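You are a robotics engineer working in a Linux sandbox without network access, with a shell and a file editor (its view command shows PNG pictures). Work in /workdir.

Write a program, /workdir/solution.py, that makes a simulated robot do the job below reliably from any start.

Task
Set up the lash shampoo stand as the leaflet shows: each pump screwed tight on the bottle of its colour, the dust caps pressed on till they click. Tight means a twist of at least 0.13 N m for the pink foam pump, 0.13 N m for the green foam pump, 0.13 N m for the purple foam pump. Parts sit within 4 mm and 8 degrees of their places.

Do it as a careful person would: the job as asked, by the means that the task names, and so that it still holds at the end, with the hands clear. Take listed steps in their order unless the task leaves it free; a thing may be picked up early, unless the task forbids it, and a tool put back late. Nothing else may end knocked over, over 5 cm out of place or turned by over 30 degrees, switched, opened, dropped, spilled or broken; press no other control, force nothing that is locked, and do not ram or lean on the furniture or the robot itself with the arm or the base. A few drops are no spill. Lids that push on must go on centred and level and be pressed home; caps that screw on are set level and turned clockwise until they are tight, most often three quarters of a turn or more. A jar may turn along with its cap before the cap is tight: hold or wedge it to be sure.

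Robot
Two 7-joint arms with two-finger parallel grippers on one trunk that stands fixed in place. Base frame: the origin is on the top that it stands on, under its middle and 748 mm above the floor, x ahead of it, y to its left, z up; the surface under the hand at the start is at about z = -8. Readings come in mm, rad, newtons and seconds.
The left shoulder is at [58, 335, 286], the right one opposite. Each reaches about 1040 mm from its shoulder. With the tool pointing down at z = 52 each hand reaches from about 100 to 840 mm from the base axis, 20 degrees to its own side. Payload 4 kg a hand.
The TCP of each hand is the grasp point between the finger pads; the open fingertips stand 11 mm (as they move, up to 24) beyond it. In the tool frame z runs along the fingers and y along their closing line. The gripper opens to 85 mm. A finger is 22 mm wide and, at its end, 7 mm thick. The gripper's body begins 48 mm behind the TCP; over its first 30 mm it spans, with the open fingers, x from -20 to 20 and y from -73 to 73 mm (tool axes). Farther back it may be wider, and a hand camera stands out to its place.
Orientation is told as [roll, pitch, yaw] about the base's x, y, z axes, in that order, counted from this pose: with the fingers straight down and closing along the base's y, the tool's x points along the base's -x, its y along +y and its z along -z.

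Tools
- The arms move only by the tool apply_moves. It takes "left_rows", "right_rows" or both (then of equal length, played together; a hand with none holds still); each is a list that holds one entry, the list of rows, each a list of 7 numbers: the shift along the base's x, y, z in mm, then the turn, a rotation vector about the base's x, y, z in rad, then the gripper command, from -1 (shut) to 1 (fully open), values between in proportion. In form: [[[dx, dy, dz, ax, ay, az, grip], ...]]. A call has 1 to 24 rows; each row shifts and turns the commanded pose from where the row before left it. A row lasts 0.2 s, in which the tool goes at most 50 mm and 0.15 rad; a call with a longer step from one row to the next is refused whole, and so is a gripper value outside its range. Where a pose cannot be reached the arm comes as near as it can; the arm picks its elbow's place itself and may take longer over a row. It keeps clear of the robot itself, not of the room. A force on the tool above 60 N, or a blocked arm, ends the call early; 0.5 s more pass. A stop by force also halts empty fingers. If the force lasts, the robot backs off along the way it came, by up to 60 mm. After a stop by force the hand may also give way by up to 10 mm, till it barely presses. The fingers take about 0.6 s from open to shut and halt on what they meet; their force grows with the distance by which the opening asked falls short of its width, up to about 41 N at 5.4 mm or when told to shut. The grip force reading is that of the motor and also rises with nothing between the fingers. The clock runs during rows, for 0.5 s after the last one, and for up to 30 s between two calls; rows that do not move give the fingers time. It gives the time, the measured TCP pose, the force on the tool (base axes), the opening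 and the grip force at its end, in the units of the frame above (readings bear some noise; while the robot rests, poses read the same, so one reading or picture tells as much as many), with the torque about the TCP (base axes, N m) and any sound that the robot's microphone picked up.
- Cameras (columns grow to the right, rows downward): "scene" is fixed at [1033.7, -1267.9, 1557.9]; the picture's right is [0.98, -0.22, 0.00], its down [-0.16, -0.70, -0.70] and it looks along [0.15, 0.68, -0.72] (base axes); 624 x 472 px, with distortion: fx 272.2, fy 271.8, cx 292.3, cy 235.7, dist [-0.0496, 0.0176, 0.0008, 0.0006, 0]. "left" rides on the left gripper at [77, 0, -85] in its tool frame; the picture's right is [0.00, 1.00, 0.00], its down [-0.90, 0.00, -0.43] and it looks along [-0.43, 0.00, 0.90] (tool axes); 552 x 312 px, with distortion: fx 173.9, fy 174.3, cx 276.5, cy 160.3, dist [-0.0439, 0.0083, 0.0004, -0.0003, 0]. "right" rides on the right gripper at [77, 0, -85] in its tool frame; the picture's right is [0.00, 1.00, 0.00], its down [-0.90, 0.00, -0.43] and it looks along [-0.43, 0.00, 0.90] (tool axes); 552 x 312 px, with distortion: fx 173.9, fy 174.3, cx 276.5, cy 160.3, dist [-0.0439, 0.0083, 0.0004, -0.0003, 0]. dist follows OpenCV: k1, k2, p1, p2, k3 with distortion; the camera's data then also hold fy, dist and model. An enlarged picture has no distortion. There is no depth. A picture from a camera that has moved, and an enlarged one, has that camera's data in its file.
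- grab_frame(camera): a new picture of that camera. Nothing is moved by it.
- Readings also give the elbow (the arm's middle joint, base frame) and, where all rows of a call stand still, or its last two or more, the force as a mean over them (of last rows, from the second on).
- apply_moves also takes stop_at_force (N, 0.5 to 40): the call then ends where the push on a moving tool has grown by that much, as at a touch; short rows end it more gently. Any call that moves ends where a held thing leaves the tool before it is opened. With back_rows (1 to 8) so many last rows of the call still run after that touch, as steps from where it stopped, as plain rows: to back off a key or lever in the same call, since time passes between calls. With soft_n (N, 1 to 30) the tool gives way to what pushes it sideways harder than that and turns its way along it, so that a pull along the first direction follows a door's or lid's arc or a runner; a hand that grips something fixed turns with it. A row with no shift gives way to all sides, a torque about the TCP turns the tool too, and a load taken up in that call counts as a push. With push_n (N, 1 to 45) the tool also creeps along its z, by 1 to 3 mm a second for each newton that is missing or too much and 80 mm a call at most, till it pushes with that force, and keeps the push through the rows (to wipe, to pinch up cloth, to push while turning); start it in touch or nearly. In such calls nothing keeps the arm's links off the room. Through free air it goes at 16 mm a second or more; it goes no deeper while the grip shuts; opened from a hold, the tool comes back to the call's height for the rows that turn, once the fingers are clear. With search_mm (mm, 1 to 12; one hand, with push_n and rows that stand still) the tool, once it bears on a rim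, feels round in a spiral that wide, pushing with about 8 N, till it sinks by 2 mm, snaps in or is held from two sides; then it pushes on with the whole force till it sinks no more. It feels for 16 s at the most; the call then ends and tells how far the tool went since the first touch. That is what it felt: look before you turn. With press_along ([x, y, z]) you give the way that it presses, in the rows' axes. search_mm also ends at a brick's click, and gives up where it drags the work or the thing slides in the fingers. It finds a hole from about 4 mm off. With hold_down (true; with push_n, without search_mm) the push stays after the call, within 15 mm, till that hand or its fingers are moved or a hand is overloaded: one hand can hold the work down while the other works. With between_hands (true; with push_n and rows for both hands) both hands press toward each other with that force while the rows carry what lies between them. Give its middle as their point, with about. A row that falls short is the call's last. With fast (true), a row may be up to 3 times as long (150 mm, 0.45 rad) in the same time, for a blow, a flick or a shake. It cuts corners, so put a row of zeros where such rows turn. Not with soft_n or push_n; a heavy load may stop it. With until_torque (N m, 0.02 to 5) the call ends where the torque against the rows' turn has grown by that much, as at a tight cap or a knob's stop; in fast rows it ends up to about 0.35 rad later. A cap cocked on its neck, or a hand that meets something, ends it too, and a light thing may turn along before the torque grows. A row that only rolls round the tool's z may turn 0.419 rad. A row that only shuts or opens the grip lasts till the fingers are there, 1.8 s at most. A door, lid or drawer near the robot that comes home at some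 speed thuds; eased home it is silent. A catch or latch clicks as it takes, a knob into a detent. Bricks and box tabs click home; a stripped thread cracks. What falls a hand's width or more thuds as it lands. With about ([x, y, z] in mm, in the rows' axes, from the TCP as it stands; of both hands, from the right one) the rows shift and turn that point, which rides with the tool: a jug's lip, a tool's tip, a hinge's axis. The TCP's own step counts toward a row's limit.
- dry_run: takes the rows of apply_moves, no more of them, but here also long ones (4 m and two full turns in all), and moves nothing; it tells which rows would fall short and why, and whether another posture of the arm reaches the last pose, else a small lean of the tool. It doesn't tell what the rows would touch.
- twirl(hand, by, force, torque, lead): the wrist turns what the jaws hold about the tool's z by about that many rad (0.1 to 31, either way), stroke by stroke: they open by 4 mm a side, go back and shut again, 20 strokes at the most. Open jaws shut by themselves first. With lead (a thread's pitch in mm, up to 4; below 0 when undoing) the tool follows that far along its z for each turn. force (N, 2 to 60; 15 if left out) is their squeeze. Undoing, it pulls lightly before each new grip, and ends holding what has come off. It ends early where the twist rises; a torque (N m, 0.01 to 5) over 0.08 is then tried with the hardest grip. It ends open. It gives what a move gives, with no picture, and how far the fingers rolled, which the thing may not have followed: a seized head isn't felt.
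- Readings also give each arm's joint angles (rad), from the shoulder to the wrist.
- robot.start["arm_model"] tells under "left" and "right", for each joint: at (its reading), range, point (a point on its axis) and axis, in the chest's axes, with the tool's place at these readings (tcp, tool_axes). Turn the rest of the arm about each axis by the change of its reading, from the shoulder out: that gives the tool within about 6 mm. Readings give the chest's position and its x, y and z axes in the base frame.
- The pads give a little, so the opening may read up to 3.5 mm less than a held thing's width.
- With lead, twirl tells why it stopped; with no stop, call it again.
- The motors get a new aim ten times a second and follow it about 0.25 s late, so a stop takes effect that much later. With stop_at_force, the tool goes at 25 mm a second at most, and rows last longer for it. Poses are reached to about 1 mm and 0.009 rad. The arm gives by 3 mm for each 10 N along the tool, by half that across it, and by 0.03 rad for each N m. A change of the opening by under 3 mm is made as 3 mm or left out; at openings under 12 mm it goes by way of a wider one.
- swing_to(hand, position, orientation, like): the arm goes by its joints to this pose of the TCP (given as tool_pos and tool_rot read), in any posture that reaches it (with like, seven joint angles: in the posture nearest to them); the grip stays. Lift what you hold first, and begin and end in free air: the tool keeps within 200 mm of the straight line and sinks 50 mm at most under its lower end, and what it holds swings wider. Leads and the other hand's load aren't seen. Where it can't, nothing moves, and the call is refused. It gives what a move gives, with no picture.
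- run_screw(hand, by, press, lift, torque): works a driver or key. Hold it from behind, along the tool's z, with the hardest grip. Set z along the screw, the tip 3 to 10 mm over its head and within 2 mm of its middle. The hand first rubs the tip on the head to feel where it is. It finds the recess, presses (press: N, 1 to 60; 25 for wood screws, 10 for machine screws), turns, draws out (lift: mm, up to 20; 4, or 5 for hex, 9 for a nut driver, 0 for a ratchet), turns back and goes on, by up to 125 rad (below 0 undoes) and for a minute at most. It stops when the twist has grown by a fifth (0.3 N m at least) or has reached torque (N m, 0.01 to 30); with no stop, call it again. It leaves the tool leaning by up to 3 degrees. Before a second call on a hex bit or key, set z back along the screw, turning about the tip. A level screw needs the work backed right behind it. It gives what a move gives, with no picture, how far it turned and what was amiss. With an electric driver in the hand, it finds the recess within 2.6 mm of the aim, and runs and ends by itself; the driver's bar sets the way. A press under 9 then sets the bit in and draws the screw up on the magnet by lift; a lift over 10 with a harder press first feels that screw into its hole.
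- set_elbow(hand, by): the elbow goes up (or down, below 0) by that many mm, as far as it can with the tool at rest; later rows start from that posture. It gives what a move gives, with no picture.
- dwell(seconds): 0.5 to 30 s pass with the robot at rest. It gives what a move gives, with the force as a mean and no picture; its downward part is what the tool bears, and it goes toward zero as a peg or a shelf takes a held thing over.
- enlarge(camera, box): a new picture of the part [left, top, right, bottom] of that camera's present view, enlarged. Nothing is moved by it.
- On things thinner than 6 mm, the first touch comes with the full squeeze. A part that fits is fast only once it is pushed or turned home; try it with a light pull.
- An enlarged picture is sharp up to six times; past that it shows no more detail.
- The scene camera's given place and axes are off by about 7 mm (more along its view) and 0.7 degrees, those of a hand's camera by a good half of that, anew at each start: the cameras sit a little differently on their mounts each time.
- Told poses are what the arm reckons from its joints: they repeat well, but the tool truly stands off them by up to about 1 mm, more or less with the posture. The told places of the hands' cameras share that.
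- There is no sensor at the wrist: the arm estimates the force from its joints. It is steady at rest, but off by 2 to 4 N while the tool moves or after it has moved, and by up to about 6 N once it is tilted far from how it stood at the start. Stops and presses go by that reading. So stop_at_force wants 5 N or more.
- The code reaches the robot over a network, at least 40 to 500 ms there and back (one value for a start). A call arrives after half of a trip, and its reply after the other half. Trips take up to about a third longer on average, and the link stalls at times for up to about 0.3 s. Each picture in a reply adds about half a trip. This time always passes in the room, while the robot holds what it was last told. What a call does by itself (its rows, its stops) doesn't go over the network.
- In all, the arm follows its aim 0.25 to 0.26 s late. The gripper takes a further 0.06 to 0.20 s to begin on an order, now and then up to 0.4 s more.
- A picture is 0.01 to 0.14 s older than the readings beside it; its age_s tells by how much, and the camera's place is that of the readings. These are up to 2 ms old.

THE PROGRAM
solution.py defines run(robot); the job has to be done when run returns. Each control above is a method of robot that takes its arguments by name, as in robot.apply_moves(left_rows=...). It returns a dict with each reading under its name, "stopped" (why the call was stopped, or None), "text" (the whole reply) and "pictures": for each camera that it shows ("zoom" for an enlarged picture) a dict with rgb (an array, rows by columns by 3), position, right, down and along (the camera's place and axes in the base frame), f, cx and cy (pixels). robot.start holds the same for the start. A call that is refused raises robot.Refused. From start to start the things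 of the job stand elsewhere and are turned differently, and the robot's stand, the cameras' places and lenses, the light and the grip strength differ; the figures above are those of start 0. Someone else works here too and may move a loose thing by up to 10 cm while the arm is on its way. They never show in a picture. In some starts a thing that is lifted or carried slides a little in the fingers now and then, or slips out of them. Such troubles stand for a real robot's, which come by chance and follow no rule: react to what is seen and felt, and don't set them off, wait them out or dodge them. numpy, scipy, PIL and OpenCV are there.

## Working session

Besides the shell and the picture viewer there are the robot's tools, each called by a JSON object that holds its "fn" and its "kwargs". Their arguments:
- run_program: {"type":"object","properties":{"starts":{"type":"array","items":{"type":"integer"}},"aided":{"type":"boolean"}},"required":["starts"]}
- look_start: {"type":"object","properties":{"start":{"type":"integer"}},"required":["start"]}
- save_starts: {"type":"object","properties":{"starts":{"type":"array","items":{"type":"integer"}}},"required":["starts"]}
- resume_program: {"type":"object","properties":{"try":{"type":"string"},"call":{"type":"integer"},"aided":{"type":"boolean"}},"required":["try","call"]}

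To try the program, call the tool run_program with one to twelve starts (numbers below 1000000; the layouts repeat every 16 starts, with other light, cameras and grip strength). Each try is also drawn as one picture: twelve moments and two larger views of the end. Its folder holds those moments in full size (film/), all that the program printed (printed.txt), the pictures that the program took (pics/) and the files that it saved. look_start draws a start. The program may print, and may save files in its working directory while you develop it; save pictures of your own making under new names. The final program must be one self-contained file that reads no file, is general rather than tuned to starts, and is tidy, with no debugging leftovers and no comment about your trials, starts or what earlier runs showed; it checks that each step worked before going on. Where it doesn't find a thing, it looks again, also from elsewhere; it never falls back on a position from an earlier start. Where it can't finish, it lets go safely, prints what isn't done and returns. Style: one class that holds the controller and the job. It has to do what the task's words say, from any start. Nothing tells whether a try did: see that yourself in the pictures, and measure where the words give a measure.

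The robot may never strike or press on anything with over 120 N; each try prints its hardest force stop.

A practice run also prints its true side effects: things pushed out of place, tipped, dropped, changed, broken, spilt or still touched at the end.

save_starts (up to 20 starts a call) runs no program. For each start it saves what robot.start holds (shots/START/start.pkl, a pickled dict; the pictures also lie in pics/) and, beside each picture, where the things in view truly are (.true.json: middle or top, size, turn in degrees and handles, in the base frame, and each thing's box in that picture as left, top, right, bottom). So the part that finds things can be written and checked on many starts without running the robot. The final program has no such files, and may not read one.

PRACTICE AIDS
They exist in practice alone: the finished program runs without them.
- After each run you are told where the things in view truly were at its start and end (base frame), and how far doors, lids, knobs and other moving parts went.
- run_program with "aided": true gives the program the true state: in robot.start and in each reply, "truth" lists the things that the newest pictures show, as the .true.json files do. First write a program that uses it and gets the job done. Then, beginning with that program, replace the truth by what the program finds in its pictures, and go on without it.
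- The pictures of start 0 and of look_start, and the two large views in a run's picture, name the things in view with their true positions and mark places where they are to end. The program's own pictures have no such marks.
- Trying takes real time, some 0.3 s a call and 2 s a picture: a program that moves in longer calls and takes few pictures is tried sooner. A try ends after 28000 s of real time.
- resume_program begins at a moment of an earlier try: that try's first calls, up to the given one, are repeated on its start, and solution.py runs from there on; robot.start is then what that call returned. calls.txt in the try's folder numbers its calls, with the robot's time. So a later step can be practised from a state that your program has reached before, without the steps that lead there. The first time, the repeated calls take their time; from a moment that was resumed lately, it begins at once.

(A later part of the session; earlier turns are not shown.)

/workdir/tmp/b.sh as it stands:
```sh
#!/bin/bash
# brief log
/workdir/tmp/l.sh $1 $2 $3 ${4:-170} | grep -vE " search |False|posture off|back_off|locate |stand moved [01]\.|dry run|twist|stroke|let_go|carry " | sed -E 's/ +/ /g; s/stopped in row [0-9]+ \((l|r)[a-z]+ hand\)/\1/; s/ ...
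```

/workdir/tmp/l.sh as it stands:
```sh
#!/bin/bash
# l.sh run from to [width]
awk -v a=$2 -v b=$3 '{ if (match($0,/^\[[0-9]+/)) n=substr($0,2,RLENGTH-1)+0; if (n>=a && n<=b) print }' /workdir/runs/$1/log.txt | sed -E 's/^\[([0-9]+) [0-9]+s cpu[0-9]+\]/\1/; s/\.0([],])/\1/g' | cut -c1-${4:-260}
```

```bash
cd /workdir; tmp/b.sh 043_start142 955 1500 | grep -vE " ! | hold " | cut -c1-130
```

```text
955 FORCED DROP cap [635.6 17.9 65.5] [0. 0. 1.]
Setback: the cap slipped out of the fingers.
958 == install cap
974 recognise cap 4.0  0.44 col 1.25 [590.3 -63.9 14.8] err [0.3 1.1 2.4] tilt 0/180
974 grasp left st21 sl12 side1 d10 c2.7 [ 0. 0. 45.]
978 confirm 0.22 err [0.6 0.7 2.3] tilt 0/180
Setback: the fingers did not close on the cap.
985 == install cap
1009 recognise cap 4.0  0.37 col 1.25 [609.8 20.9 14.9] err [-0.2 -0.3 2.5] tilt 3/180
1009 grasp left st21 sl0 side1 d10 c2.5 [ 0.4 1.1 45. ]
1013 confirm 0.21 err [-0.2 -0.6 2.7] tilt 3/180
1019 jaws 30.5 34.7 31.7
1029 insert left
Setback: the cap seems to be upside down.
1076 == install cap
1076 set_down left
1095 stand moved 2.6 score 0.55 err [-2.5 -1.7 0.9] tilt 0/0
1121 survey_table
1240 recognise cap 4.0  0.26 [313.8 69. 35.8] err [-128.6 69.6 -79.1] tilt 92/0
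1240 nudge cap
Setback: found no way to grip the cap.
1241 == install cap
1246 stand moved 3.5 score 0.34 err [0.4 0. 0.9] tilt 0/0
1279 survey_table
1406 recognise cap 4.0  0.22 col 0.87 [311.7 66.8 37. ] err [-130.8 67.5 -77.7] tilt 94/0
1406 nudge cap
Setback: found no way to grip the cap.
1407 == install cap
1411 recognise cap 4.0  0.30 col 1.25 [312.9 68.5 36. ] err [-129.6 69.3 -78.8] tilt 94/0
1411 nudge cap
Setback: found no way to grip the cap.
1412 == install cap
1420 stand moved 2.8 score 0.49 err [-1.8 -1.4 0.9] tilt 0/0
1436 recognise cap 2.0  0.32 col 1.25 [547.8 196.4 18.3] err [105.6 196.8 -96.7] tilt 90/0
1436 nudge cap
1443 jaws 1.0 0.0 66.1
1448 stand moved 2.0 score 0.48 err [-0.6 -0.1 0.9] tilt 0/0
1466 recognise cap 2.0  0.29 col 1.25 [796.1 -13.5 12.1] err [ 308.5 43.7 -103.1] tilt 86/0
1466 grasp right st21 sl90 side-1 d15 c8.7 [-12.5 21.7 50. ]
1474 confirm 0.06 err [ 307.2 43.6 -103.9] tilt 86/0
Setback: the cap is no longer where it was.
1475 == install cap
1480 recognise cap 4.0  0.24 col 1.25 [803. -5.9 8.7] err [ 315.5 51.3 -106.4] tilt 89/0
1480 grasp left st21 sl114 side1 d15 c3.1 [ 0. 0. 50.]
1488 confirm 0.08 err [ 319.4 48.2 -106.4] tilt 89/0
Setback: the cap is no longer where it was.
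1489 == clear_hand left
1491 == clear_hand right
Not done: brush, brush, cap.
```

```bash
cd /workdir; tmp/l.sh 043_start142 978 986 150 | cut -c1-150; tmp/l.sh 043_start142 1029 1121 260 | grep -v "back_off" | sed -E 's/ +/ /g; s/stopped in row [0-9]+ \((l|r)[a-z]+ hand\)/\1/' | cut -c1-200 | tail -32; cat tmp/sh.py; cat src/35_fit.py; sed -n 1,45p src/40_find.py
```

```text
978 confirm 0.22 moved [ 0.3 -0.5 -0.1] err [0.6 0.7 2.3] tilt 0/180 yaw 46.0
Setback: the fingers did not close on the cap.
984 back_off
985 == install cap
985 locate cap
1066 ! ['l: F'] [530.1, -103.2, 160.8] [0.3, 0.7, -0.2]
1071 ! ['l: F'] [533.4, -103.8, 160.5] [0, -0.1, 0.4]
1072 ! ['l: F'] [533.1, -103.8, 160.5] [-0.8, -0.2, -0.9]
1074 hold slid 0.5 scores 0.27 0.29 w 34.7 err [0.3 0. 2.9] tilt 1/180 yaw 40.0
1075 stand moved 0.2 score 0.38 err [-0.6 -0.3 0.9] tilt 0/0 yaw -48.0
Setback: the cap seems to be upside down.
1076 == install cap
1076 carry left
1076 set_down left
1079 hold slid 0.4 scores 0.35 0.37 w 34.7 err [0.4 0.3 2. ] tilt 179/179 yaw 139.0
1081 ! ['l: F'] [400.5, -200.2, 37] [1.1, -0.3, 0.8]
1082 ! ['l: F'] [400.8, -200.6, 37] [0.9, 0.5, 0.2]
1082 let_go left
1085 locate cap
1094 recognise cap 4.0 [1092, 1094] False 0.17 col 0.45 std 1.00 [ 394.6 -205.5 19. ] moved [-5.5 -4.9 0.4] err [-1.4 -0.5 3.4] tilt 180/166 yaw 136.0
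1094 search cap 2 [(0.1, [396, -210, 6], -1.0), (0.09, [392, -205, 13], 0.1), (0.02, [369, -232, 7], -1.0), (0.02, [359, -155, 3], -1.0)] TRUE [([485, -55, 115], 0), ([440, -3, 115], 0), ([396, -205, 
1095 stand moved 2.6 score 0.55 err [-2.5 -1.7 0.9] tilt 0/0 yaw -48.0
1104 search cap 4 [(0.12, [625, -208, 7], 0.0), (0.07, [515, -337, 9], 0.1), (0.06, [666, -153, 12], 0.3), (0.06, [406, -216, 8], 0.1)] TRUE [([485, -55, 115], 0), ([440, -3, 115], 0), ([396, -205, 19
1104 search cap 4 [(0.07, [570, -97, 36], 0.1), (0.06, [577, -230, 41], 0.2), (0.05, [555, -204, 92], -0.0), (0.04, [613, -181, 46], 0.1)] TRUE [([485, -55, 115], 0), ([440, -3, 115], 0), ([396, -205,
1109 recognise cap 4.0 [1107, 1109] False 0.05 col 0.53 std 1.00 [ 628.7 -219.7 10.1] moved [ 4.2 -11.9 3. ] err [234.9 -12.1 -8.9] tilt 90/166 yaw 136.0
1109 search cap 2 [(0.08, [630, -237, 10], -0.2), (0.07, [599, -256, 16], -0.2), (0.04, [644, -145, 2], 0.1), (0.04, [650, -192, 16], -0.0)] TRUE [([485, -55, 115], 0), ([440, -3, 115], 0), ([396, -20
1109 recognise cap 2.0 [1107, 1109] False 0.09 col 0.66 std 1.00 [ 629.8 -237. 10.4] moved [ 0.1 0.3 -0.1] err [236.2 -29.7 -8. ] tilt 101/166 yaw 136.0
1113 recognise cap 4.0 [1111, 1113] False 0.05 col 0.45 std 1.00 [ 515.3 -342.6 10. ] moved [ 0.2 -5.5 1.4] err [ 117.1 -140.2 -9. ] tilt 90/166 yaw 136.0
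1113 search cap 2 [(0.09, [585, -320, 12], -0.0), (0.06, [542, -330, 11], 0.0), (0.04, [573, -352, 2], 0.2), (0.03, [502, -302, 12], -0.2)] TRUE [([485, -55, 115], 0), ([440, -3, 115], 0), ([396, -205
1113 recognise cap 2.0 [1111, 1113] False 0.05 col 0.31 std 1.00 [ 586.3 -321.1 10.2] moved [ 1.1 -1. -1.9] err [ 187.9 -118.5 -8.8] tilt 90/166 yaw 136.0
1117 recognise cap 4.0 [1115, 1117] False 0.04 col 0.30 std 1.00 [ 677.5 -152.4 8.2] moved [11.6 0.1 -3.7] err [ 190.4 -100. -107.7] tilt 74/0 yaw 61.0
1117 search cap 2 [(0.09, [731, -128, 15], 0.2), (0.06, [679, -173, 10], -0.0), (0.06, [735, -165, 2], -1.0), (0.05, [666, -216, 9], -0.0)] TRUE [([485, -55, 115], 0), ([440, -3, 115], 0), ([396, -205
1117 recognise cap 2.0 [1115, 1117] False 0.08 col 0.51 std 0.92 [ 731.2 -127.9 15.7] moved [ 0.1 -0.2 0.3] err [243.8 -75.3 -99.8] tilt 81/0 yaw 61.0
1121 recognise cap 4.0 [1119, 1121] False 0.06 col 0.64 std 0.76 [ 403.7 -213.3 4.5] moved [-2.4 3. -4. ] err [ 5.6 -5.7 -15. ] tilt 81/166 yaw 136.0
1121 search cap 2 [(0.09, [457, -257, 10], 0.1), (0.04, [417, -228, 13], -0.0), (0.04, [369, -192, 12], 0.1), (0.03, [386, -162, 11], 0.1)] TRUE [([485, -55, 115], 0), ([440, -3, 115], 0), ([396, -205
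1121 recognise cap 2.0 [1119, 1121] False 0.09 col 0.30 std 1.00 [ 455.3 -257.8 16.3] moved [-1.5 -0.5 6.2] err [ 57.3 -55.5 -2.7] tilt 90/166 yaw 136.0
1121 survey_table
exec(open('/workdir/tmp/lg.py').read())
I=[]; L=None
for a in sys.argv[1:]:
    if 'start' in a: L=Log(a); continue
    i=min(L.raw,key=lambda k:abs(k-int(a))); I.append(cv2.resize(L.show(i),(480,272),interpolation=cv2.INTER_AREA))
while len(I)%3: I.append(I[0]*0)
cv2.imwrite('/workdir/tmp/m.png',np.vstack([np.hstack(I[k:k+3]) for k in range(0,len(I),3)]))
    # ------------------------------------------------------------------ fitting shapes to pictures

    @staticmethod
    def middle(kind, pose):
        return transform(pose, [UP * 0.6 * SHAPES[kind][-1][1] if kind in SHAPES else fixed_edges(kind)[:, :3].mean(0)])[0]

    def screened(self, eye, points, skip=(), above=-np.inf):
        """Whether a fixed thing, of those that reach above a height, stands between the eye and each point."""
        way, blocked = unit(eye - points), np.zeros(points.shape[:-1], bool)
        for pose, half in self.boxes(skip):
            if pose[2, 3] + np.abs(pose[2, :3]) @ half > above:
                start, step = (points - pose[:3, 3]) @ pose[:3, :3], way @ pose[:3, :3] + 1e-9
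                ends = (-half - start) / step, (half - start) / step
                blocked |= np.maximum(np.minimum(*ends).max(-1), 4) < np.minimum(np.maximum(*ends).min(-1), norm(eye - points))
        return blocked

    def hidden(self, eye, points, skip, spheres=()):
        """Whether a known thing, or one of the spheres, stands between the eye and each point."""
        way = unit(eye - points)
        spheres = np.vstack([np.reshape(spheres, (-1, 4))] + [
            placed(self.part_pose(part), part_spheres(part.kind)) for part in self.parts
            if part.foot is not None and not any(part is other for other in skip)
            and norm(part.foot - points.mean(0)) < 330])
        along = way @ spheres[:, :3].T - (way * points).sum(1)[:, None]
        aside = cdist(points, spheres[:, :3], "sqeuclidean") - np.maximum(along, 0) ** 2
        return (aside < spheres[:, 3] ** 2).any(1) | self.screened(eye, points, skip)

    def visible_edges(self, view, kind, pose, skip):
        """Points and tangents, in the base frame, of the edges of a thing that should show in a picture."""
        eye = self.camera_pose(view)[:3, 3]
        edges = part_edges(kind, (eye - pose[:3, 3]) @ pose[:3, :3]) if kind in PROFILES else fixed_edges(kind)
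        edges = np.hstack([transform(pose, edges[:, :3]), edges[:, 3:] @ pose[:3, :3].T])
        pixels = self.project(view, edges[:, :3])
        edges = edges[np.all((pixels > 4) & (pixels < np.array(view.rgb.shape[1::-1]) - 5), axis=1)]
        edges = edges[np.all(cdist(edges[:, :3], view.fingers[:, :3]) > view.fingers[:, 3] + 2.5, axis=1)]
        in_front = view.fingers if "load" in skip else np.vstack([view.fingers, view.load])
        return edges[~self.hidden(eye, edges[:, :3], [kind, *skip], in_front)] if len(edges) else edges

    def probe(self, view, edges, offsets):
        """How clearly the picture shows each edge (0 to 1) when it is moved sideways by each offset."""
        points, tangents = edges[:, :3], edges[:, 3:]
        normals = unit(np.cross(points - self.camera_pose(view)[:3, 3], tangents))
        step = self.project(view, points + tangents) - self.project(view, points)
        angle = 2 * np.arctan2(step[:, 1:], step[:, :1])
        found = squared_edges(sample(view.edges, self.project(view, points[:, None] + offsets[:, None] * normals[:, None])))
        contrast = np.sqrt(np.maximum(found[..., 0] * np.cos(angle) + found[..., 1] * np.sin(angle), 0))
        pixel = norm(points[0] - self.camera_pose(view)[:3, 3]) / view.f
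        peak = ndimage.maximum_filter1d(contrast, 2 * int(2 * pixel / (offsets[1] - offsets[0])) + 3, axis=1) + 1e-9
        return (contrast / peak) ** 4 * peak ** 2 / (peak ** 2 + (3 * view.noise) ** 2), normals

    def fit(self, kind, pose, views, freedom, skip=(), rounds=(1.0, 0.35, 0.15)):
        """Moves a thing till its edges lie on those in the pictures; returns its pose and how well they do.

        The rows of 'freedom' are the shifts and turns by which it may be off."""
        middle, score, moved = self.middle(kind, pose), 0.0, np.zeros(len(freedom))
        for scale in rounds:
            seen = [(view, self.visible_edges(view, kind, pose, skip)) for view in views]
            seen = [(view, edges) for view, edges in seen if len(edges) > 5]
            if not seen:
                return pose, 0.0
            reach = max(2.5 * scale * (norm(freedom[:, :3]) + (40 if kind in SHAPES else 100) * norm(freedom[:, 3:])).max(), 4.0)
            offsets = np.linspace(-reach, reach, 81)
            table, normals = map(np.vstack, zip(*(self.probe(view, edges, offsets) for view, edges in seen)))
            table -= table.mean(1, keepdims=True)
            arms = np.vstack([edges[:, :3] for _, edges in seen]) - middle
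            slopes = np.hstack([normals, np.cross(arms, normals)]) @ freedom.T * 40 / reach
            telling = np.sqrt(norm(slopes))
            mean, spread = np.zeros(len(freedom)), scale ** 2 * np.eye(len(freedom))
            for blur in (3.0, 2.0, 1.2, 0.7, 0.4, 0.2):
                trials = self.random.multivariate_normal(mean, spread, 60 * len(freedom))
                columns = 40 + trials @ slopes.T
                spots = np.dstack([columns, np.broadcast_to(np.arange(len(table)), columns.shape)])
                scores = sample(ndimage.gaussian_filter1d(table, blur, axis=1), spots) @ telling / telling.sum()
                best = trials[np.argsort(0.004 * scores.max() * norm(moved + trials) ** 2 - scores)[:8 * len(freedom)]]
                mean, spread = best.mean(0), 0.8 * np.atleast_2d(np.cov(best.T)) + 0.2 * spread
            pose, score = twisted(pose, mean @ freedom, middle), scores.max() * len(table) / (len(table) + 30)
            moved += mean
        return pose, score

    def edge_rays(self, view, pose):
        """The stand's edges in its own frame, and the rays in the camera's frame along which a picture shows them."""
        edges, offsets = self.visible_edges(view, "stand", pose, ()), np.linspace(-2, 2, 41)
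        table, normals = self.probe(view, edges, offsets)
        best = table.argmax(1)
        clear = (table.max(1) > 0.5) & (np.abs(offsets[best]) < 1.9)
        found = edges[:, :3] + offsets[best, None] * normals
        edges = np.hstack([edges[:, :3] - pose[:3, 3], edges[:, 3:]]).reshape(-1, 3) @ pose[:3, :3]
        return edges.reshape(-1, 6)[clear], unit(transform(np.linalg.inv(self.camera_pose(view)), found))[clear]

    def calibrate(self, views):
        """Finds the stand's pose, and how each hand camera sits on its mount, from pictures of the stand."""
        for size in (5.0, 1.0):
            matches, guess = [], self.fixed["stand"]
            for view in views:
                pose, score = self.fit("stand", guess, [view], np.diag([size] * 3 + [size / 250] * 3))
                if score > 0.3:
                    matches.append((view, *self.edge_rays(view, pose)))

            def unpack(x):
                errors = {hand: twisted(np.eye(4), x[k:k + 6] * ((1,) * 3 + (0.003,) * 3), np.zeros(3))
                          for hand, k in zip(HANDS, (0, 6))}
                return errors, twisted(guess, np.r_[x[12:15], 0, 0, x[15] * 0.01], guess[:3, 3])

            def misses(x):
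                errors, stand = unpack(x)
                result = [x[:12] * 0.15]
                for view, edges, rays in matches:
                    camera = np.linalg.inv(stand) @ view.told @ errors[view.hand]
                    across = unit(np.cross(rays @ camera[:3, :3].T, edges[:, 3:]))
                    result.append(((edges[:, :3] - camera[:3, 3]) * across).sum(1))
                return np.concatenate(result)

            solution = least_squares(misses, np.zeros(16), loss="soft_l1", f_scale=0.5)
            self.camera_error, self.fixed["stand"] = unpack(solution.x)
        self.table = self.fixed["stand"][2, 3] - STAND_SIZE[2]

    # ------------------------------------------------------------------ finding things

    def overhead(self, views, z, colour=None):
        """A map of the edges, or of a colour, that the pictures agree on in the level plane at z."""
        grid = np.dstack([*np.meshgrid(MAP_X, MAP_Y), np.full((len(MAP_Y), len(MAP_X)), z)])
        total, weights = np.zeros(grid.shape[:2] + (1 if colour else 2,), np.float32), np.zeros(grid.shape[:2], np.float32)
        for view in views:
            rows, columns = np.nonzero(sample(view.clear, self.project(view, grid[::8, ::8])))
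            if len(rows) == 0:
                continue
            window = tuple(slice(max(8 * k.min() - 8, 0), 8 * k.max() + 8) for k in (rows, columns))
            pixels = self.project(view, grid[window])
            in_sight = ~self.screened(view.told[:3, 3], grid[window][1::3, 1::3], above=z + 20)
            weight = sample(view.clear, pixels) * unit(view.told[:3, 3] - grid[window])[..., 2] ** 3
            weight *= cv2.resize(in_sight.astype(np.float32), weight.shape[::-1])
            if colour:
                layers = colour_map(sample(cv2.blur(view.rgb, (3, 3)), pixels), self.hues[colour])[..., None]
            else:
                layers = squared_edges(edge_map(sample(view.rgb, pixels)))
                layers /= cv2.dilate(norm(layers), np.ones((5, 5)))[..., None] + (3 * view.noise) ** 2
                layers -= cv2.GaussianBlur(layers, (0, 0), 4)
            total[window] += weight[..., None] * layers
            weights[window] += weight
        return total / (weights[..., None] + 0.6)

    def sweep(self, views, edges, yaws, count, blur=0.5):
        """The level poses on the table at which the pictures show a set of level edges best."""
        reach = int(norm(edges[:, :2]).max() / MAP_CELL) + 2
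        layers = cv2.split(cv2.GaussianBlur(self.overhead(views, self.table + edges[0, 2]), (0, 0), blur))
        best, best_yaw = np.zeros((2, *layers[0].shape), np.float32)
        for yaw in yaws:
            cells = np.rint(edges[:, :3] @ yaw_matrix(yaw).T / MAP_CELL).astype(int) + reach
            angle, score = 2 * (np.arctan2(edges[:, 4], edges[:, 3]) + yaw), 0
            for layer, weights in zip(layers, (np.cos(angle), np.sin(angle))):
                kernel = np.zeros((2 * reach + 1,) * 2, np.float32)
                np.add.at(kernel, (cells[:, 1], cells[:, 0]), weights / len(edges))
                score += cv2.filter2D(layer, -1, kernel, borderType=cv2.BORDER_CONSTANT)
            best_yaw[score > best], best = yaw, np.maximum(best, score)
        return [make_pose([MAP_X[column], MAP_Y[row], self.table], yaw_matrix(best_yaw[row, column]))
                for row, column in peaks(best, 20, count)]

    def best_views(self, views, point, count):
        """The pictures that show a point largest, first those in which nothing stands before it."""
        seen = [view for view in views if sample(view.clear, self.project(view, point[None, None]))[0, 0] > 0.5]
        eyes = np.reshape([view.told[:3, 3] for view in seen], (-1, 3))
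```

```bash
cd /workdir; python3 tmp/sh.py 043_start142 1079 1092 1094 1240 1436 1466 043_start141 867 925 1075 1201 1505 1588
```

```text
(no output)
```

View /workdir/tmp/m.png

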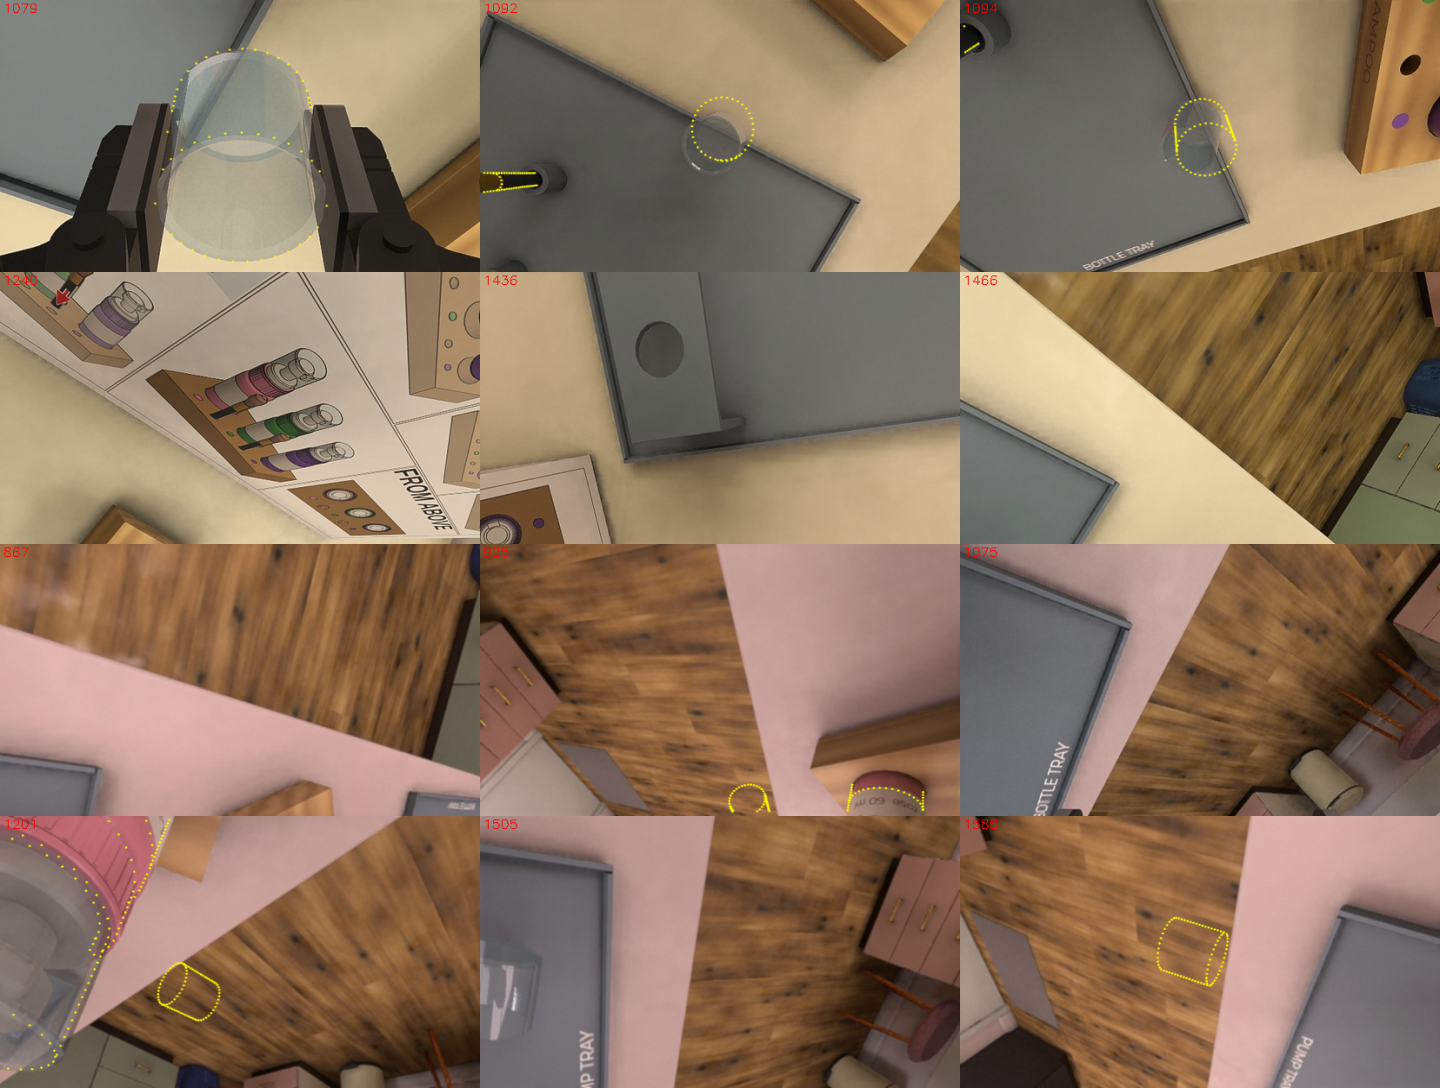

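```bash
cd /workdir; cat tmp/data.py | head -30; cat src/30_camera.py | sed -n 1,95p; sed -n 45,76p src/40_find.py; tmp/b.sh 043_start143 957 1500 | grep -E "recognise|nudge|Setb|grasp" | sed -n '1,12p;20,34p' | cut -c1-110; python3 tmp/sh.py 043_start143 971 973 1470
```

```text
import sys,json,pickle,time,glob,os
sys.path.insert(0,'/workdir')
FILES=[f for f in sorted(os.listdir('/workdir/src')) if f[0].isdigit()]
open('/workdir/tmp/built.py','w').write(''.join(open('/workdir/src/'+f).read() for f in FILES))
exec(compile(open('/workdir/tmp/built.py').read(),'/workdir/tmp/built.py','exec'))
exec('class LashStandJob(LashStandJob):\n'+open('/workdir/src/dev_truth.py').read())
from mont import mont
np.set_printoptions(precision=2,suppress=True,linewidth=200)
def load(path):
    D=pickle.load(open(path if path.endswith('.pkl') else f'/workdir/runs/{path}/data.pkl','rb'))
    for v in D['wide']+D['close']+D['stand']+[v for p in D['parts'] for v in p[3]]: v.rgb=cv2.imdecode(v.rgb,1); job(D).prepare(v)
    return D
bgr=lambda v:np.ascontiguousarray(v.rgb[...,::-1])

RUNS=['026_start0']+[f'027_start{i}' for i in range(17,29)]
def job(D):
    return LashStandJob(Record(start=dict(D['start'],pictures={},arm_model=ARM)))
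def draw(j,v,kind,pose,skip=(),im=None,z=1):
    im=cv2.resize(bgr(v),None,fx=z,fy=z,interpolation=cv2.INTER_CUBIC) if im is None else im
    e=j.visible_edges(v,kind,pose,skip)
    for p in j.project(v,e[:,:3]): cv2.circle(im,tuple(np.rint(((p+.5)*z-.5)*16).astype(int)),10,(0,255,255),-1,cv2.LINE_AA,4)
    return im
RUNS2=[f'028_start{i}' for i in (45,62,47,32,33,36,37,40,42)]
ARM=pickle.load(open('/workdir/shots/0/start.pkl','rb'))['arm_model']
    # ------------------------------------------------------------------ cameras

    def camera_pose(self, view):
        return view.told @ self.camera_error[view.hand]

    def project(self, view, points):
        """Pixels (column, row) of points in a picture; far outside it for points behind the camera."""
        pose = self.camera_pose(view)
        local = (points - pose[:3, 3]) @ pose[:3, :3]
        return local[..., :2] * view.f / np.maximum(local[..., 2:], 1e-3) + view.centre

    def rays(self, view, pixels):
        local = np.concatenate([(pixels - view.centre) / view.f, np.ones(pixels.shape[:-1] + (1,))], -1)
        return unit(local @ self.camera_pose(view)[:3, :3].T)

    def picture(self, hand, box):
        """An undistorted picture of a part of the hand camera's view."""
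        shot = self.call("enlarge", camera=hand, box=[int(round(v)) for v in box])["pictures"]["zoom"]
        told = make_pose(shot["position"], np.column_stack([shot["right"], shot["down"], shot["along"]]))
        return self.prepare(Record(hand=hand, rgb=np.asarray(shot["rgb"]), f=shot["f"], told=told, tool=self.pose(hand),
                                   centre=np.array([shot["cx"], shot["cy"]]), opening=self.state[hand + "_opening"]))

    def prepare(self, view):
        """Adds to a picture its edges and their noise, and where the fingers are in it."""
        view.edges = np.rint(edge_map(view.rgb)).astype(np.int16)
        view.noise = max(float(np.percentile(norm(view.edges[::3, ::3]), 35)), 0.002 * CONTRAST_UNIT)
        spheres = hand_spheres(view.opening)
        spheres = spheres[spheres[:, 2] > -80]
        view.fingers, view.load = placed(view.tool, spheres), placed(view.tool, self.load(view.hand))
        view.clear = np.pad(np.ones(np.subtract(view.rgb.shape[:2], 8), np.uint8), 4)
        for sphere, pixel in zip(view.fingers, self.project(view, view.fingers[:, :3])):
            radius = view.f * (1.2 * sphere[3] + 3) / ((sphere[:3] - view.told[:3, 3]) @ view.told[:3, 2])
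            cv2.circle(view.clear, [int(v) for v in pixel], int(radius), 0, -1)
        return view

    def look(self, hand, target, radius):
        """A picture that is enlarged on a ball around a point."""
        lens = self.lenses[hand]
        size = np.array(PICTURE_SIZE, float)
        local = transform(np.linalg.inv(self.pose(hand) @ CAMERA_MOUNT), [target])[0]
        middle = local[:2] / max(local[2], 20) * lens["f"] + (lens["cx"], lens["cy"])
        half = size / 2 * np.clip(2 * radius * lens["f"] / max(local[2], 20) / size[1], 1 / 6, 1)
        middle = np.clip(middle, half, size - half)
        return self.picture(hand, [*(middle - half), *(middle + half)])

    def vantages(self, hand, target, distance, sights):
        """Tool poses from which the camera sees a point clear of the fingers, their costs, and which sights they miss."""
        yaws = yaw_matrix(np.radians(np.arange(0, 360, 20.0)))
        leans = np.vstack([np.zeros(3)] + [lean * heading(np.radians(np.arange(0, 360, 45.0))) for lean in (0.3, 0.6)])
        axes = (turn_matrix(leans)[:, None] @ yaws @ TOOL_DOWN).reshape(-1, 3, 3)
        poses = np.concatenate([make_pose(target - axes @ (CAMERA_MOUNT[:3, 3] + far * SIGHT_LINE), axes)
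                                for far in (distance, distance + 70)])
        cost = self.rate(hand, poses, [], 85.0, [], self.load(hand), 18.0) + np.repeat([0.0, 1.5], len(axes))
        poses, cost = poses[np.isfinite(cost)], cost[np.isfinite(cost)]
        missed = [self.hidden(eye, sights, [part for part in self.parts if part.foot is not None and norm(part.seen_at - target) < 50])
                  for eye in (poses @ CAMERA_MOUNT)[:, :3, 3]]
        return poses, cost, np.reshape(missed, (len(poses), len(sights)))

    def look_around(self, hand, target, distance, radius, count, sights=None, by_turning=False):
        """Pictures of a place from several sides; 'by_turning' also turns the camera widely between them."""
        poses, cost, missed = self.vantages(hand, target, distance, np.array([target + 25 * UP]) if sights is None else sights)
        directions, wanted, views = poses[:, :3, :3] @ SIGHT_LINE, np.ones(missed.shape[1]), []
        for _ in range(count + 5):
            total = cost + 10 * missed @ wanted / max(wanted.sum(), 1e-9) + 0.5 * self.effort(hand, poses) + 3 * (1 + directions[:, 2])
            if len(views) == count or not np.isfinite(total).any():
                break
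            best = np.argmin(total)
            alike = np.arccos(np.clip(directions @ directions[best], -1, 1))
            turned = turn_between(poses, poses[best])
            if self.travel(hand, poses[best], opening=85.0):
                views.append(self.look(hand, target, radius))
                wanted *= np.where(missed[best], 1.0, 0.4)
                cost = cost + 6 * np.exp(-(alike / 0.4) ** 2) + (10 * np.exp(-(turned / 1.3) ** 2) if by_turning else 0)
            cost[turned < 0.5] = np.inf
        return views

    def survey(self, hand):
        """Pairs of wide pictures, and enlarged ones, from well above the hand's side of the table."""
        side, pairs, close = SIDES[hand], [], []
        for x, y, lean in SURVEY_STOPS[hand]:
            outward = np.array([x, y, 0]) - self.shoulder(hand)
            yaw = side * max(0.0, side * np.arctan2(outward[1], outward[0]) + 0.15)
            axes = yaw_matrix(yaw) @ turn_matrix([0, -lean, 0]) @ TOOL_DOWN
            stop, pair = make_pose([x, y, SAFE_HEIGHT], axes), []
            for shift, left in ((-22, 6), (22, 256)):
                if self.travel(hand, shifted(stop, shift * axes[:, 1]), opening=85.0):
                    pair.append(self.picture(hand, [0, 0, 552, 312]))
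                    close.append(self.picture(hand, [left, 15, left + 290, 180]))
            pairs += [pair] if len(pair) == 2 else []
        return pairs, close

        eyes = np.reshape([view.told[:3, 3] for view in seen], (-1, 3))
        coarseness = norm(eyes - point) / [view.f for view in seen]
        return [seen[k] for k in np.lexsort([coarseness, self.screened(eyes, point + 0 * eyes, above=point[2] + 20)])[:count]]

    def best_fit(self, kind, guesses, views, freedom, skip=()):
        """The best fit, as pose and score, that any of several guesses leads to."""
        def fitted(guess, rounds):
            chosen = self.best_views(views, self.middle(kind, guess), 6 if kind in SHAPES else 12)
            return self.fit(kind, guess, chosen, freedom(guess) if callable(freedom) else freedom, skip, rounds)

        rough = sorted((fitted(guess, (1.0,)) for guess in guesses), key=lambda result: -result[1])
        return max((fitted(pose, (0.5, 0.2)) for pose, _ in rough[:3]), key=lambda result: result[1], default=(None, 0.0))

    def find_stand(self, views, table):
        """The stand's pose and its score, if the table's top is at about this height."""
        rise = UP * (table + STAND_SIZE[2] - self.table)
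        guesses = self.sweep(views, fixed_edges("stand") + np.r_[rise, 0, 0, 0], np.radians(np.arange(0, 360, 5)), 2, 1.5)
        return self.best_fit("stand", [shifted(guess, rise) for guess in guesses], views, level_freedom(4, 4, 0.04))

    def find_trays(self, views):
        """Finds the two trays, and the rack and the brush sockets on them."""
        trays = []
        for place in self.sweep(views, rectangle(0, 0, TRAY_RIM, TRAY_SIZE), np.radians(np.arange(0, 180, 3)), 12, 1.2):
            if len(trays) < 2 and all(norm(place[:3, 3] - other[:3, 3]) > TRAY_SIZE[0] - 10 for other in trays):
                trays.append(self.best_fit("tray", [place], views, level_freedom(3, 0, 0.025))[0])
        for kind, name in (("rack", "pump tray"), ("sockets", "bottle tray")):
            guesses = [tray @ make_pose(np.zeros(3), yaw_matrix(turn)) for tray in trays for turn in (0, np.pi)]
            if guesses:
                self.fixed[kind] = self.best_fit(kind, guesses, views, level_freedom(1.5, 0, 0.005))[0]
                trays.sort(key=lambda tray: norm(tray[:3, 3] - self.fixed[kind][:3, 3]))
                self.fixed[name] = trays.pop(0)

Setback: the cap slipped out of the fingers.
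974 recognise cap 2.0  0.25 col 1.25 std 0.64 [411.5 79.2 9.9] err [-277.4 -90.4 -30. ] tilt 92/0
974 nudge cap
Setback: found no way to grip the cap.
979 recognise cap 4.0  0.37 col 1.25 [669. 576.3 17. ] err [ 0. -0.7 -0.4] tilt 0/0
979 grasp left st21 sl0 side1 d10 c2.8 [ 0. 0. 45.]
Setback: the cap slipped out of the fingers.
1012 recognise cap 4.0  0.48 col 1.25 [689.4 403.7 16.1] err [ 0.4 -0.3 -1.3] tilt 0/0
1012 grasp left st21 sl0 side1 d10 c2.9 [ 0. 0. 45.]
1044 recognise cap 4.0  0.28 col 1.25 [684.4 134.7 119.1] err [ 0.5 -0.3 0.7] tilt 2/0
1060 recognise cap 4.0  0.44 col 1.25 [726.3 449.5 16.5] err [ 0.3 -0.5 -0.9] tilt 0/0
1060 grasp left st21 sl0 side1 d10 c2.9 [ 0. 0. 45.]
1313 nudge cap
1331 recognise cap 4.0  0.37 col 1.25 [670. 173.7 42.7] err [ 0. 0.7 -0.7] tilt 0/0
1331 nudge cap
1351 recognise cap 4.0  0.44 col 1.25 [659.2 160.8 43.2] err [ 0.2 0.8 -0.2] tilt 0/0
1351 nudge cap
Setback: found no way to grip the cap.
1356 recognise cap 4.0  0.39 col 1.25 [659.5 160.6 43.8] err [0.5 0.6 0.4] tilt 0/0
1356 nudge cap
Setback: found no way to grip the cap.
1361 recognise cap 4.0  0.32 col 1.25 [659.4 160.7 42.2] err [ 0.4 0.7 -1.2] tilt 0/0
1361 nudge cap
Setback: found no way to grip the cap.
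1366 recognise cap 4.0  0.46 col 1.25 [659.1 159.9 44.5] err [ 0.1 -0.1 1.1] tilt 0/0
1366 nudge cap
Setback: found no way to grip the cap.
```

View /workdir/tmp/m.png

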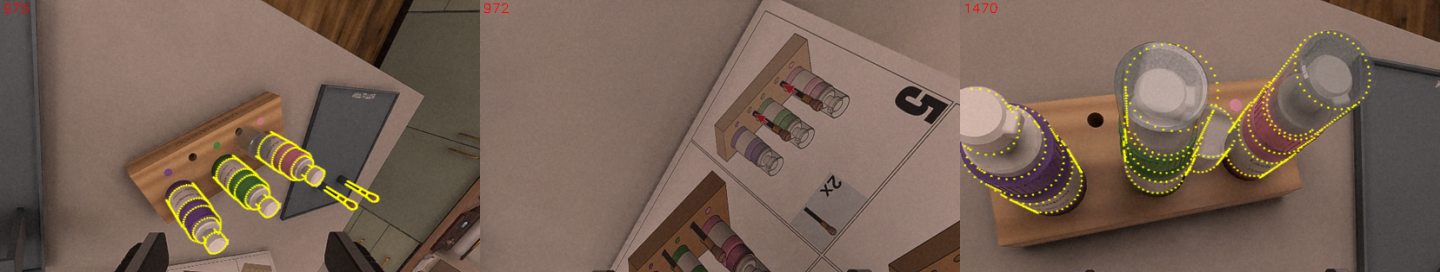

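```bash
cd /workdir; nproc; cat tmp/t_rec.py; cat tmp/t_search.py
```

```text
2
src=open('/workdir/tmp/t_search.py').read(); exec(src[:src.index('if __name__')])
for run in sys.argv[1:]:
    L=Log(run); c=0
    for tag,n,e in L.ev:
        if tag!='recognise': continue
        if os.environ.get('KIND') and e['state']['parts'][e['part']].kind not in os.environ['KIND']: continue
        j=job_of(L,n,e); part=j.parts[e['part']]
        views=[L.view(i) for i in e['views']]; got=[]
        cr=j.credit; j.credit=lambda part,pose,views: got.append((pose,j.likeness(part,pose,views),j.steadiness(part,pose))) or cr(part,pose,views)
        s=j.recognise(part,e['pose'],views,e['size']); pose,l,st=got[0]; err=judge(part,pose,truth(L,e['views'],part)); c+=1
        if (err<8 and (l*st<0.9 or s<0.27)) or (err>8 and s>0.15): print(run,n,j.name(part),e['size'],f's {s:.2f} like {l:.2f} steady {st:.2f} err {err:.0f} z {pose[2,2]:.2f} h {pose[2,3]-j.table:.0f} seat {part.seat is not None}',flush=True)
        if len(L.cache)>40: L.cache={}
    print(run,c)
exec(open('/workdir/tmp/lg.py').read())
NAMES=dict(bottle='foamer bottle', pump='foam pump', cap='dust cap', brush='cleansing brush')
def truth(L,ids,part):
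    T={}
    for i in ids:
        for t in L.raw[i]['truth']:
            if NAMES[part.kind] in t['name'] and (not part.colour or part.colour in t['name']): T[tuple(np.round(np.array(t['centre'])/8))]=t
    return list(T.values())
def judge(part,pose,T):
    c=pose[:3,3]+pose[:3,2]*SHAPES[part.kind][-1][1]/2
    if not T: return 999
    t=min(T,key=lambda t:norm(c-t['centre'])); tilt=np.degrees(np.arccos(np.clip(pose[2,2],-1,1)))
    dt=abs(tilt-t['tilt']); dt=min(dt,abs(180-tilt-t['tilt'])) if part.kind=='cap' else dt
    return norm(c-t['centre'])+dt/3
def fix_hues(L,j):
    if not getattr(j,'hues',None):
        if not hasattr(L,'hues'):
            k=L.job(0,'search'); n=min(e[1] for e in L.ev if e[0]=='search'); ids=[i for i in L.raw if i<=n][-10:]
            k.read_dots([L.view(i) for i in ids]); L.hues=k.hues
        j.hues=L.hues
    return j
def job_of(L,n,e):
    j=LashStandJob.__new__(LashStandJob); j.field=L.field if n>137 else None; j.arm_model=ARM; vars(j).update(pickle.loads(pickle.dumps(e['state']))); return fix_hues(L,j)
if __name__=='__main__':
  for run in sys.argv[1:]:
    L=Log(run)
    for tag,n,e in L.ev:
        if tag!='search' or n<137 and os.environ.get('LATE'): continue
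        j=job_of(L,n,e)
        part=j.parts[e['part']]
        if os.environ.get('KIND',part.kind)!=part.kind or (e['rests']==ODD_RESTS[part.kind] and not os.environ.get('ODD')): continue
        views=[L.view(i) for i in e['views']]; t=time.time(); r=j.search(part,views,e['rests'],e.get('near',part.seen_at),e.get('reach',1200)); T=truth(L,e['views'],part)
        print(run,n,j.name(part),len(views),len(e['rests']),f'{time.time()-t:.1f}s',' '.join(f'{s:.2f}/{judge(part,p,T):.0f}' for p,s in r[:5]),flush=True)
        if len(L.cache)>80: L.cache={}
```

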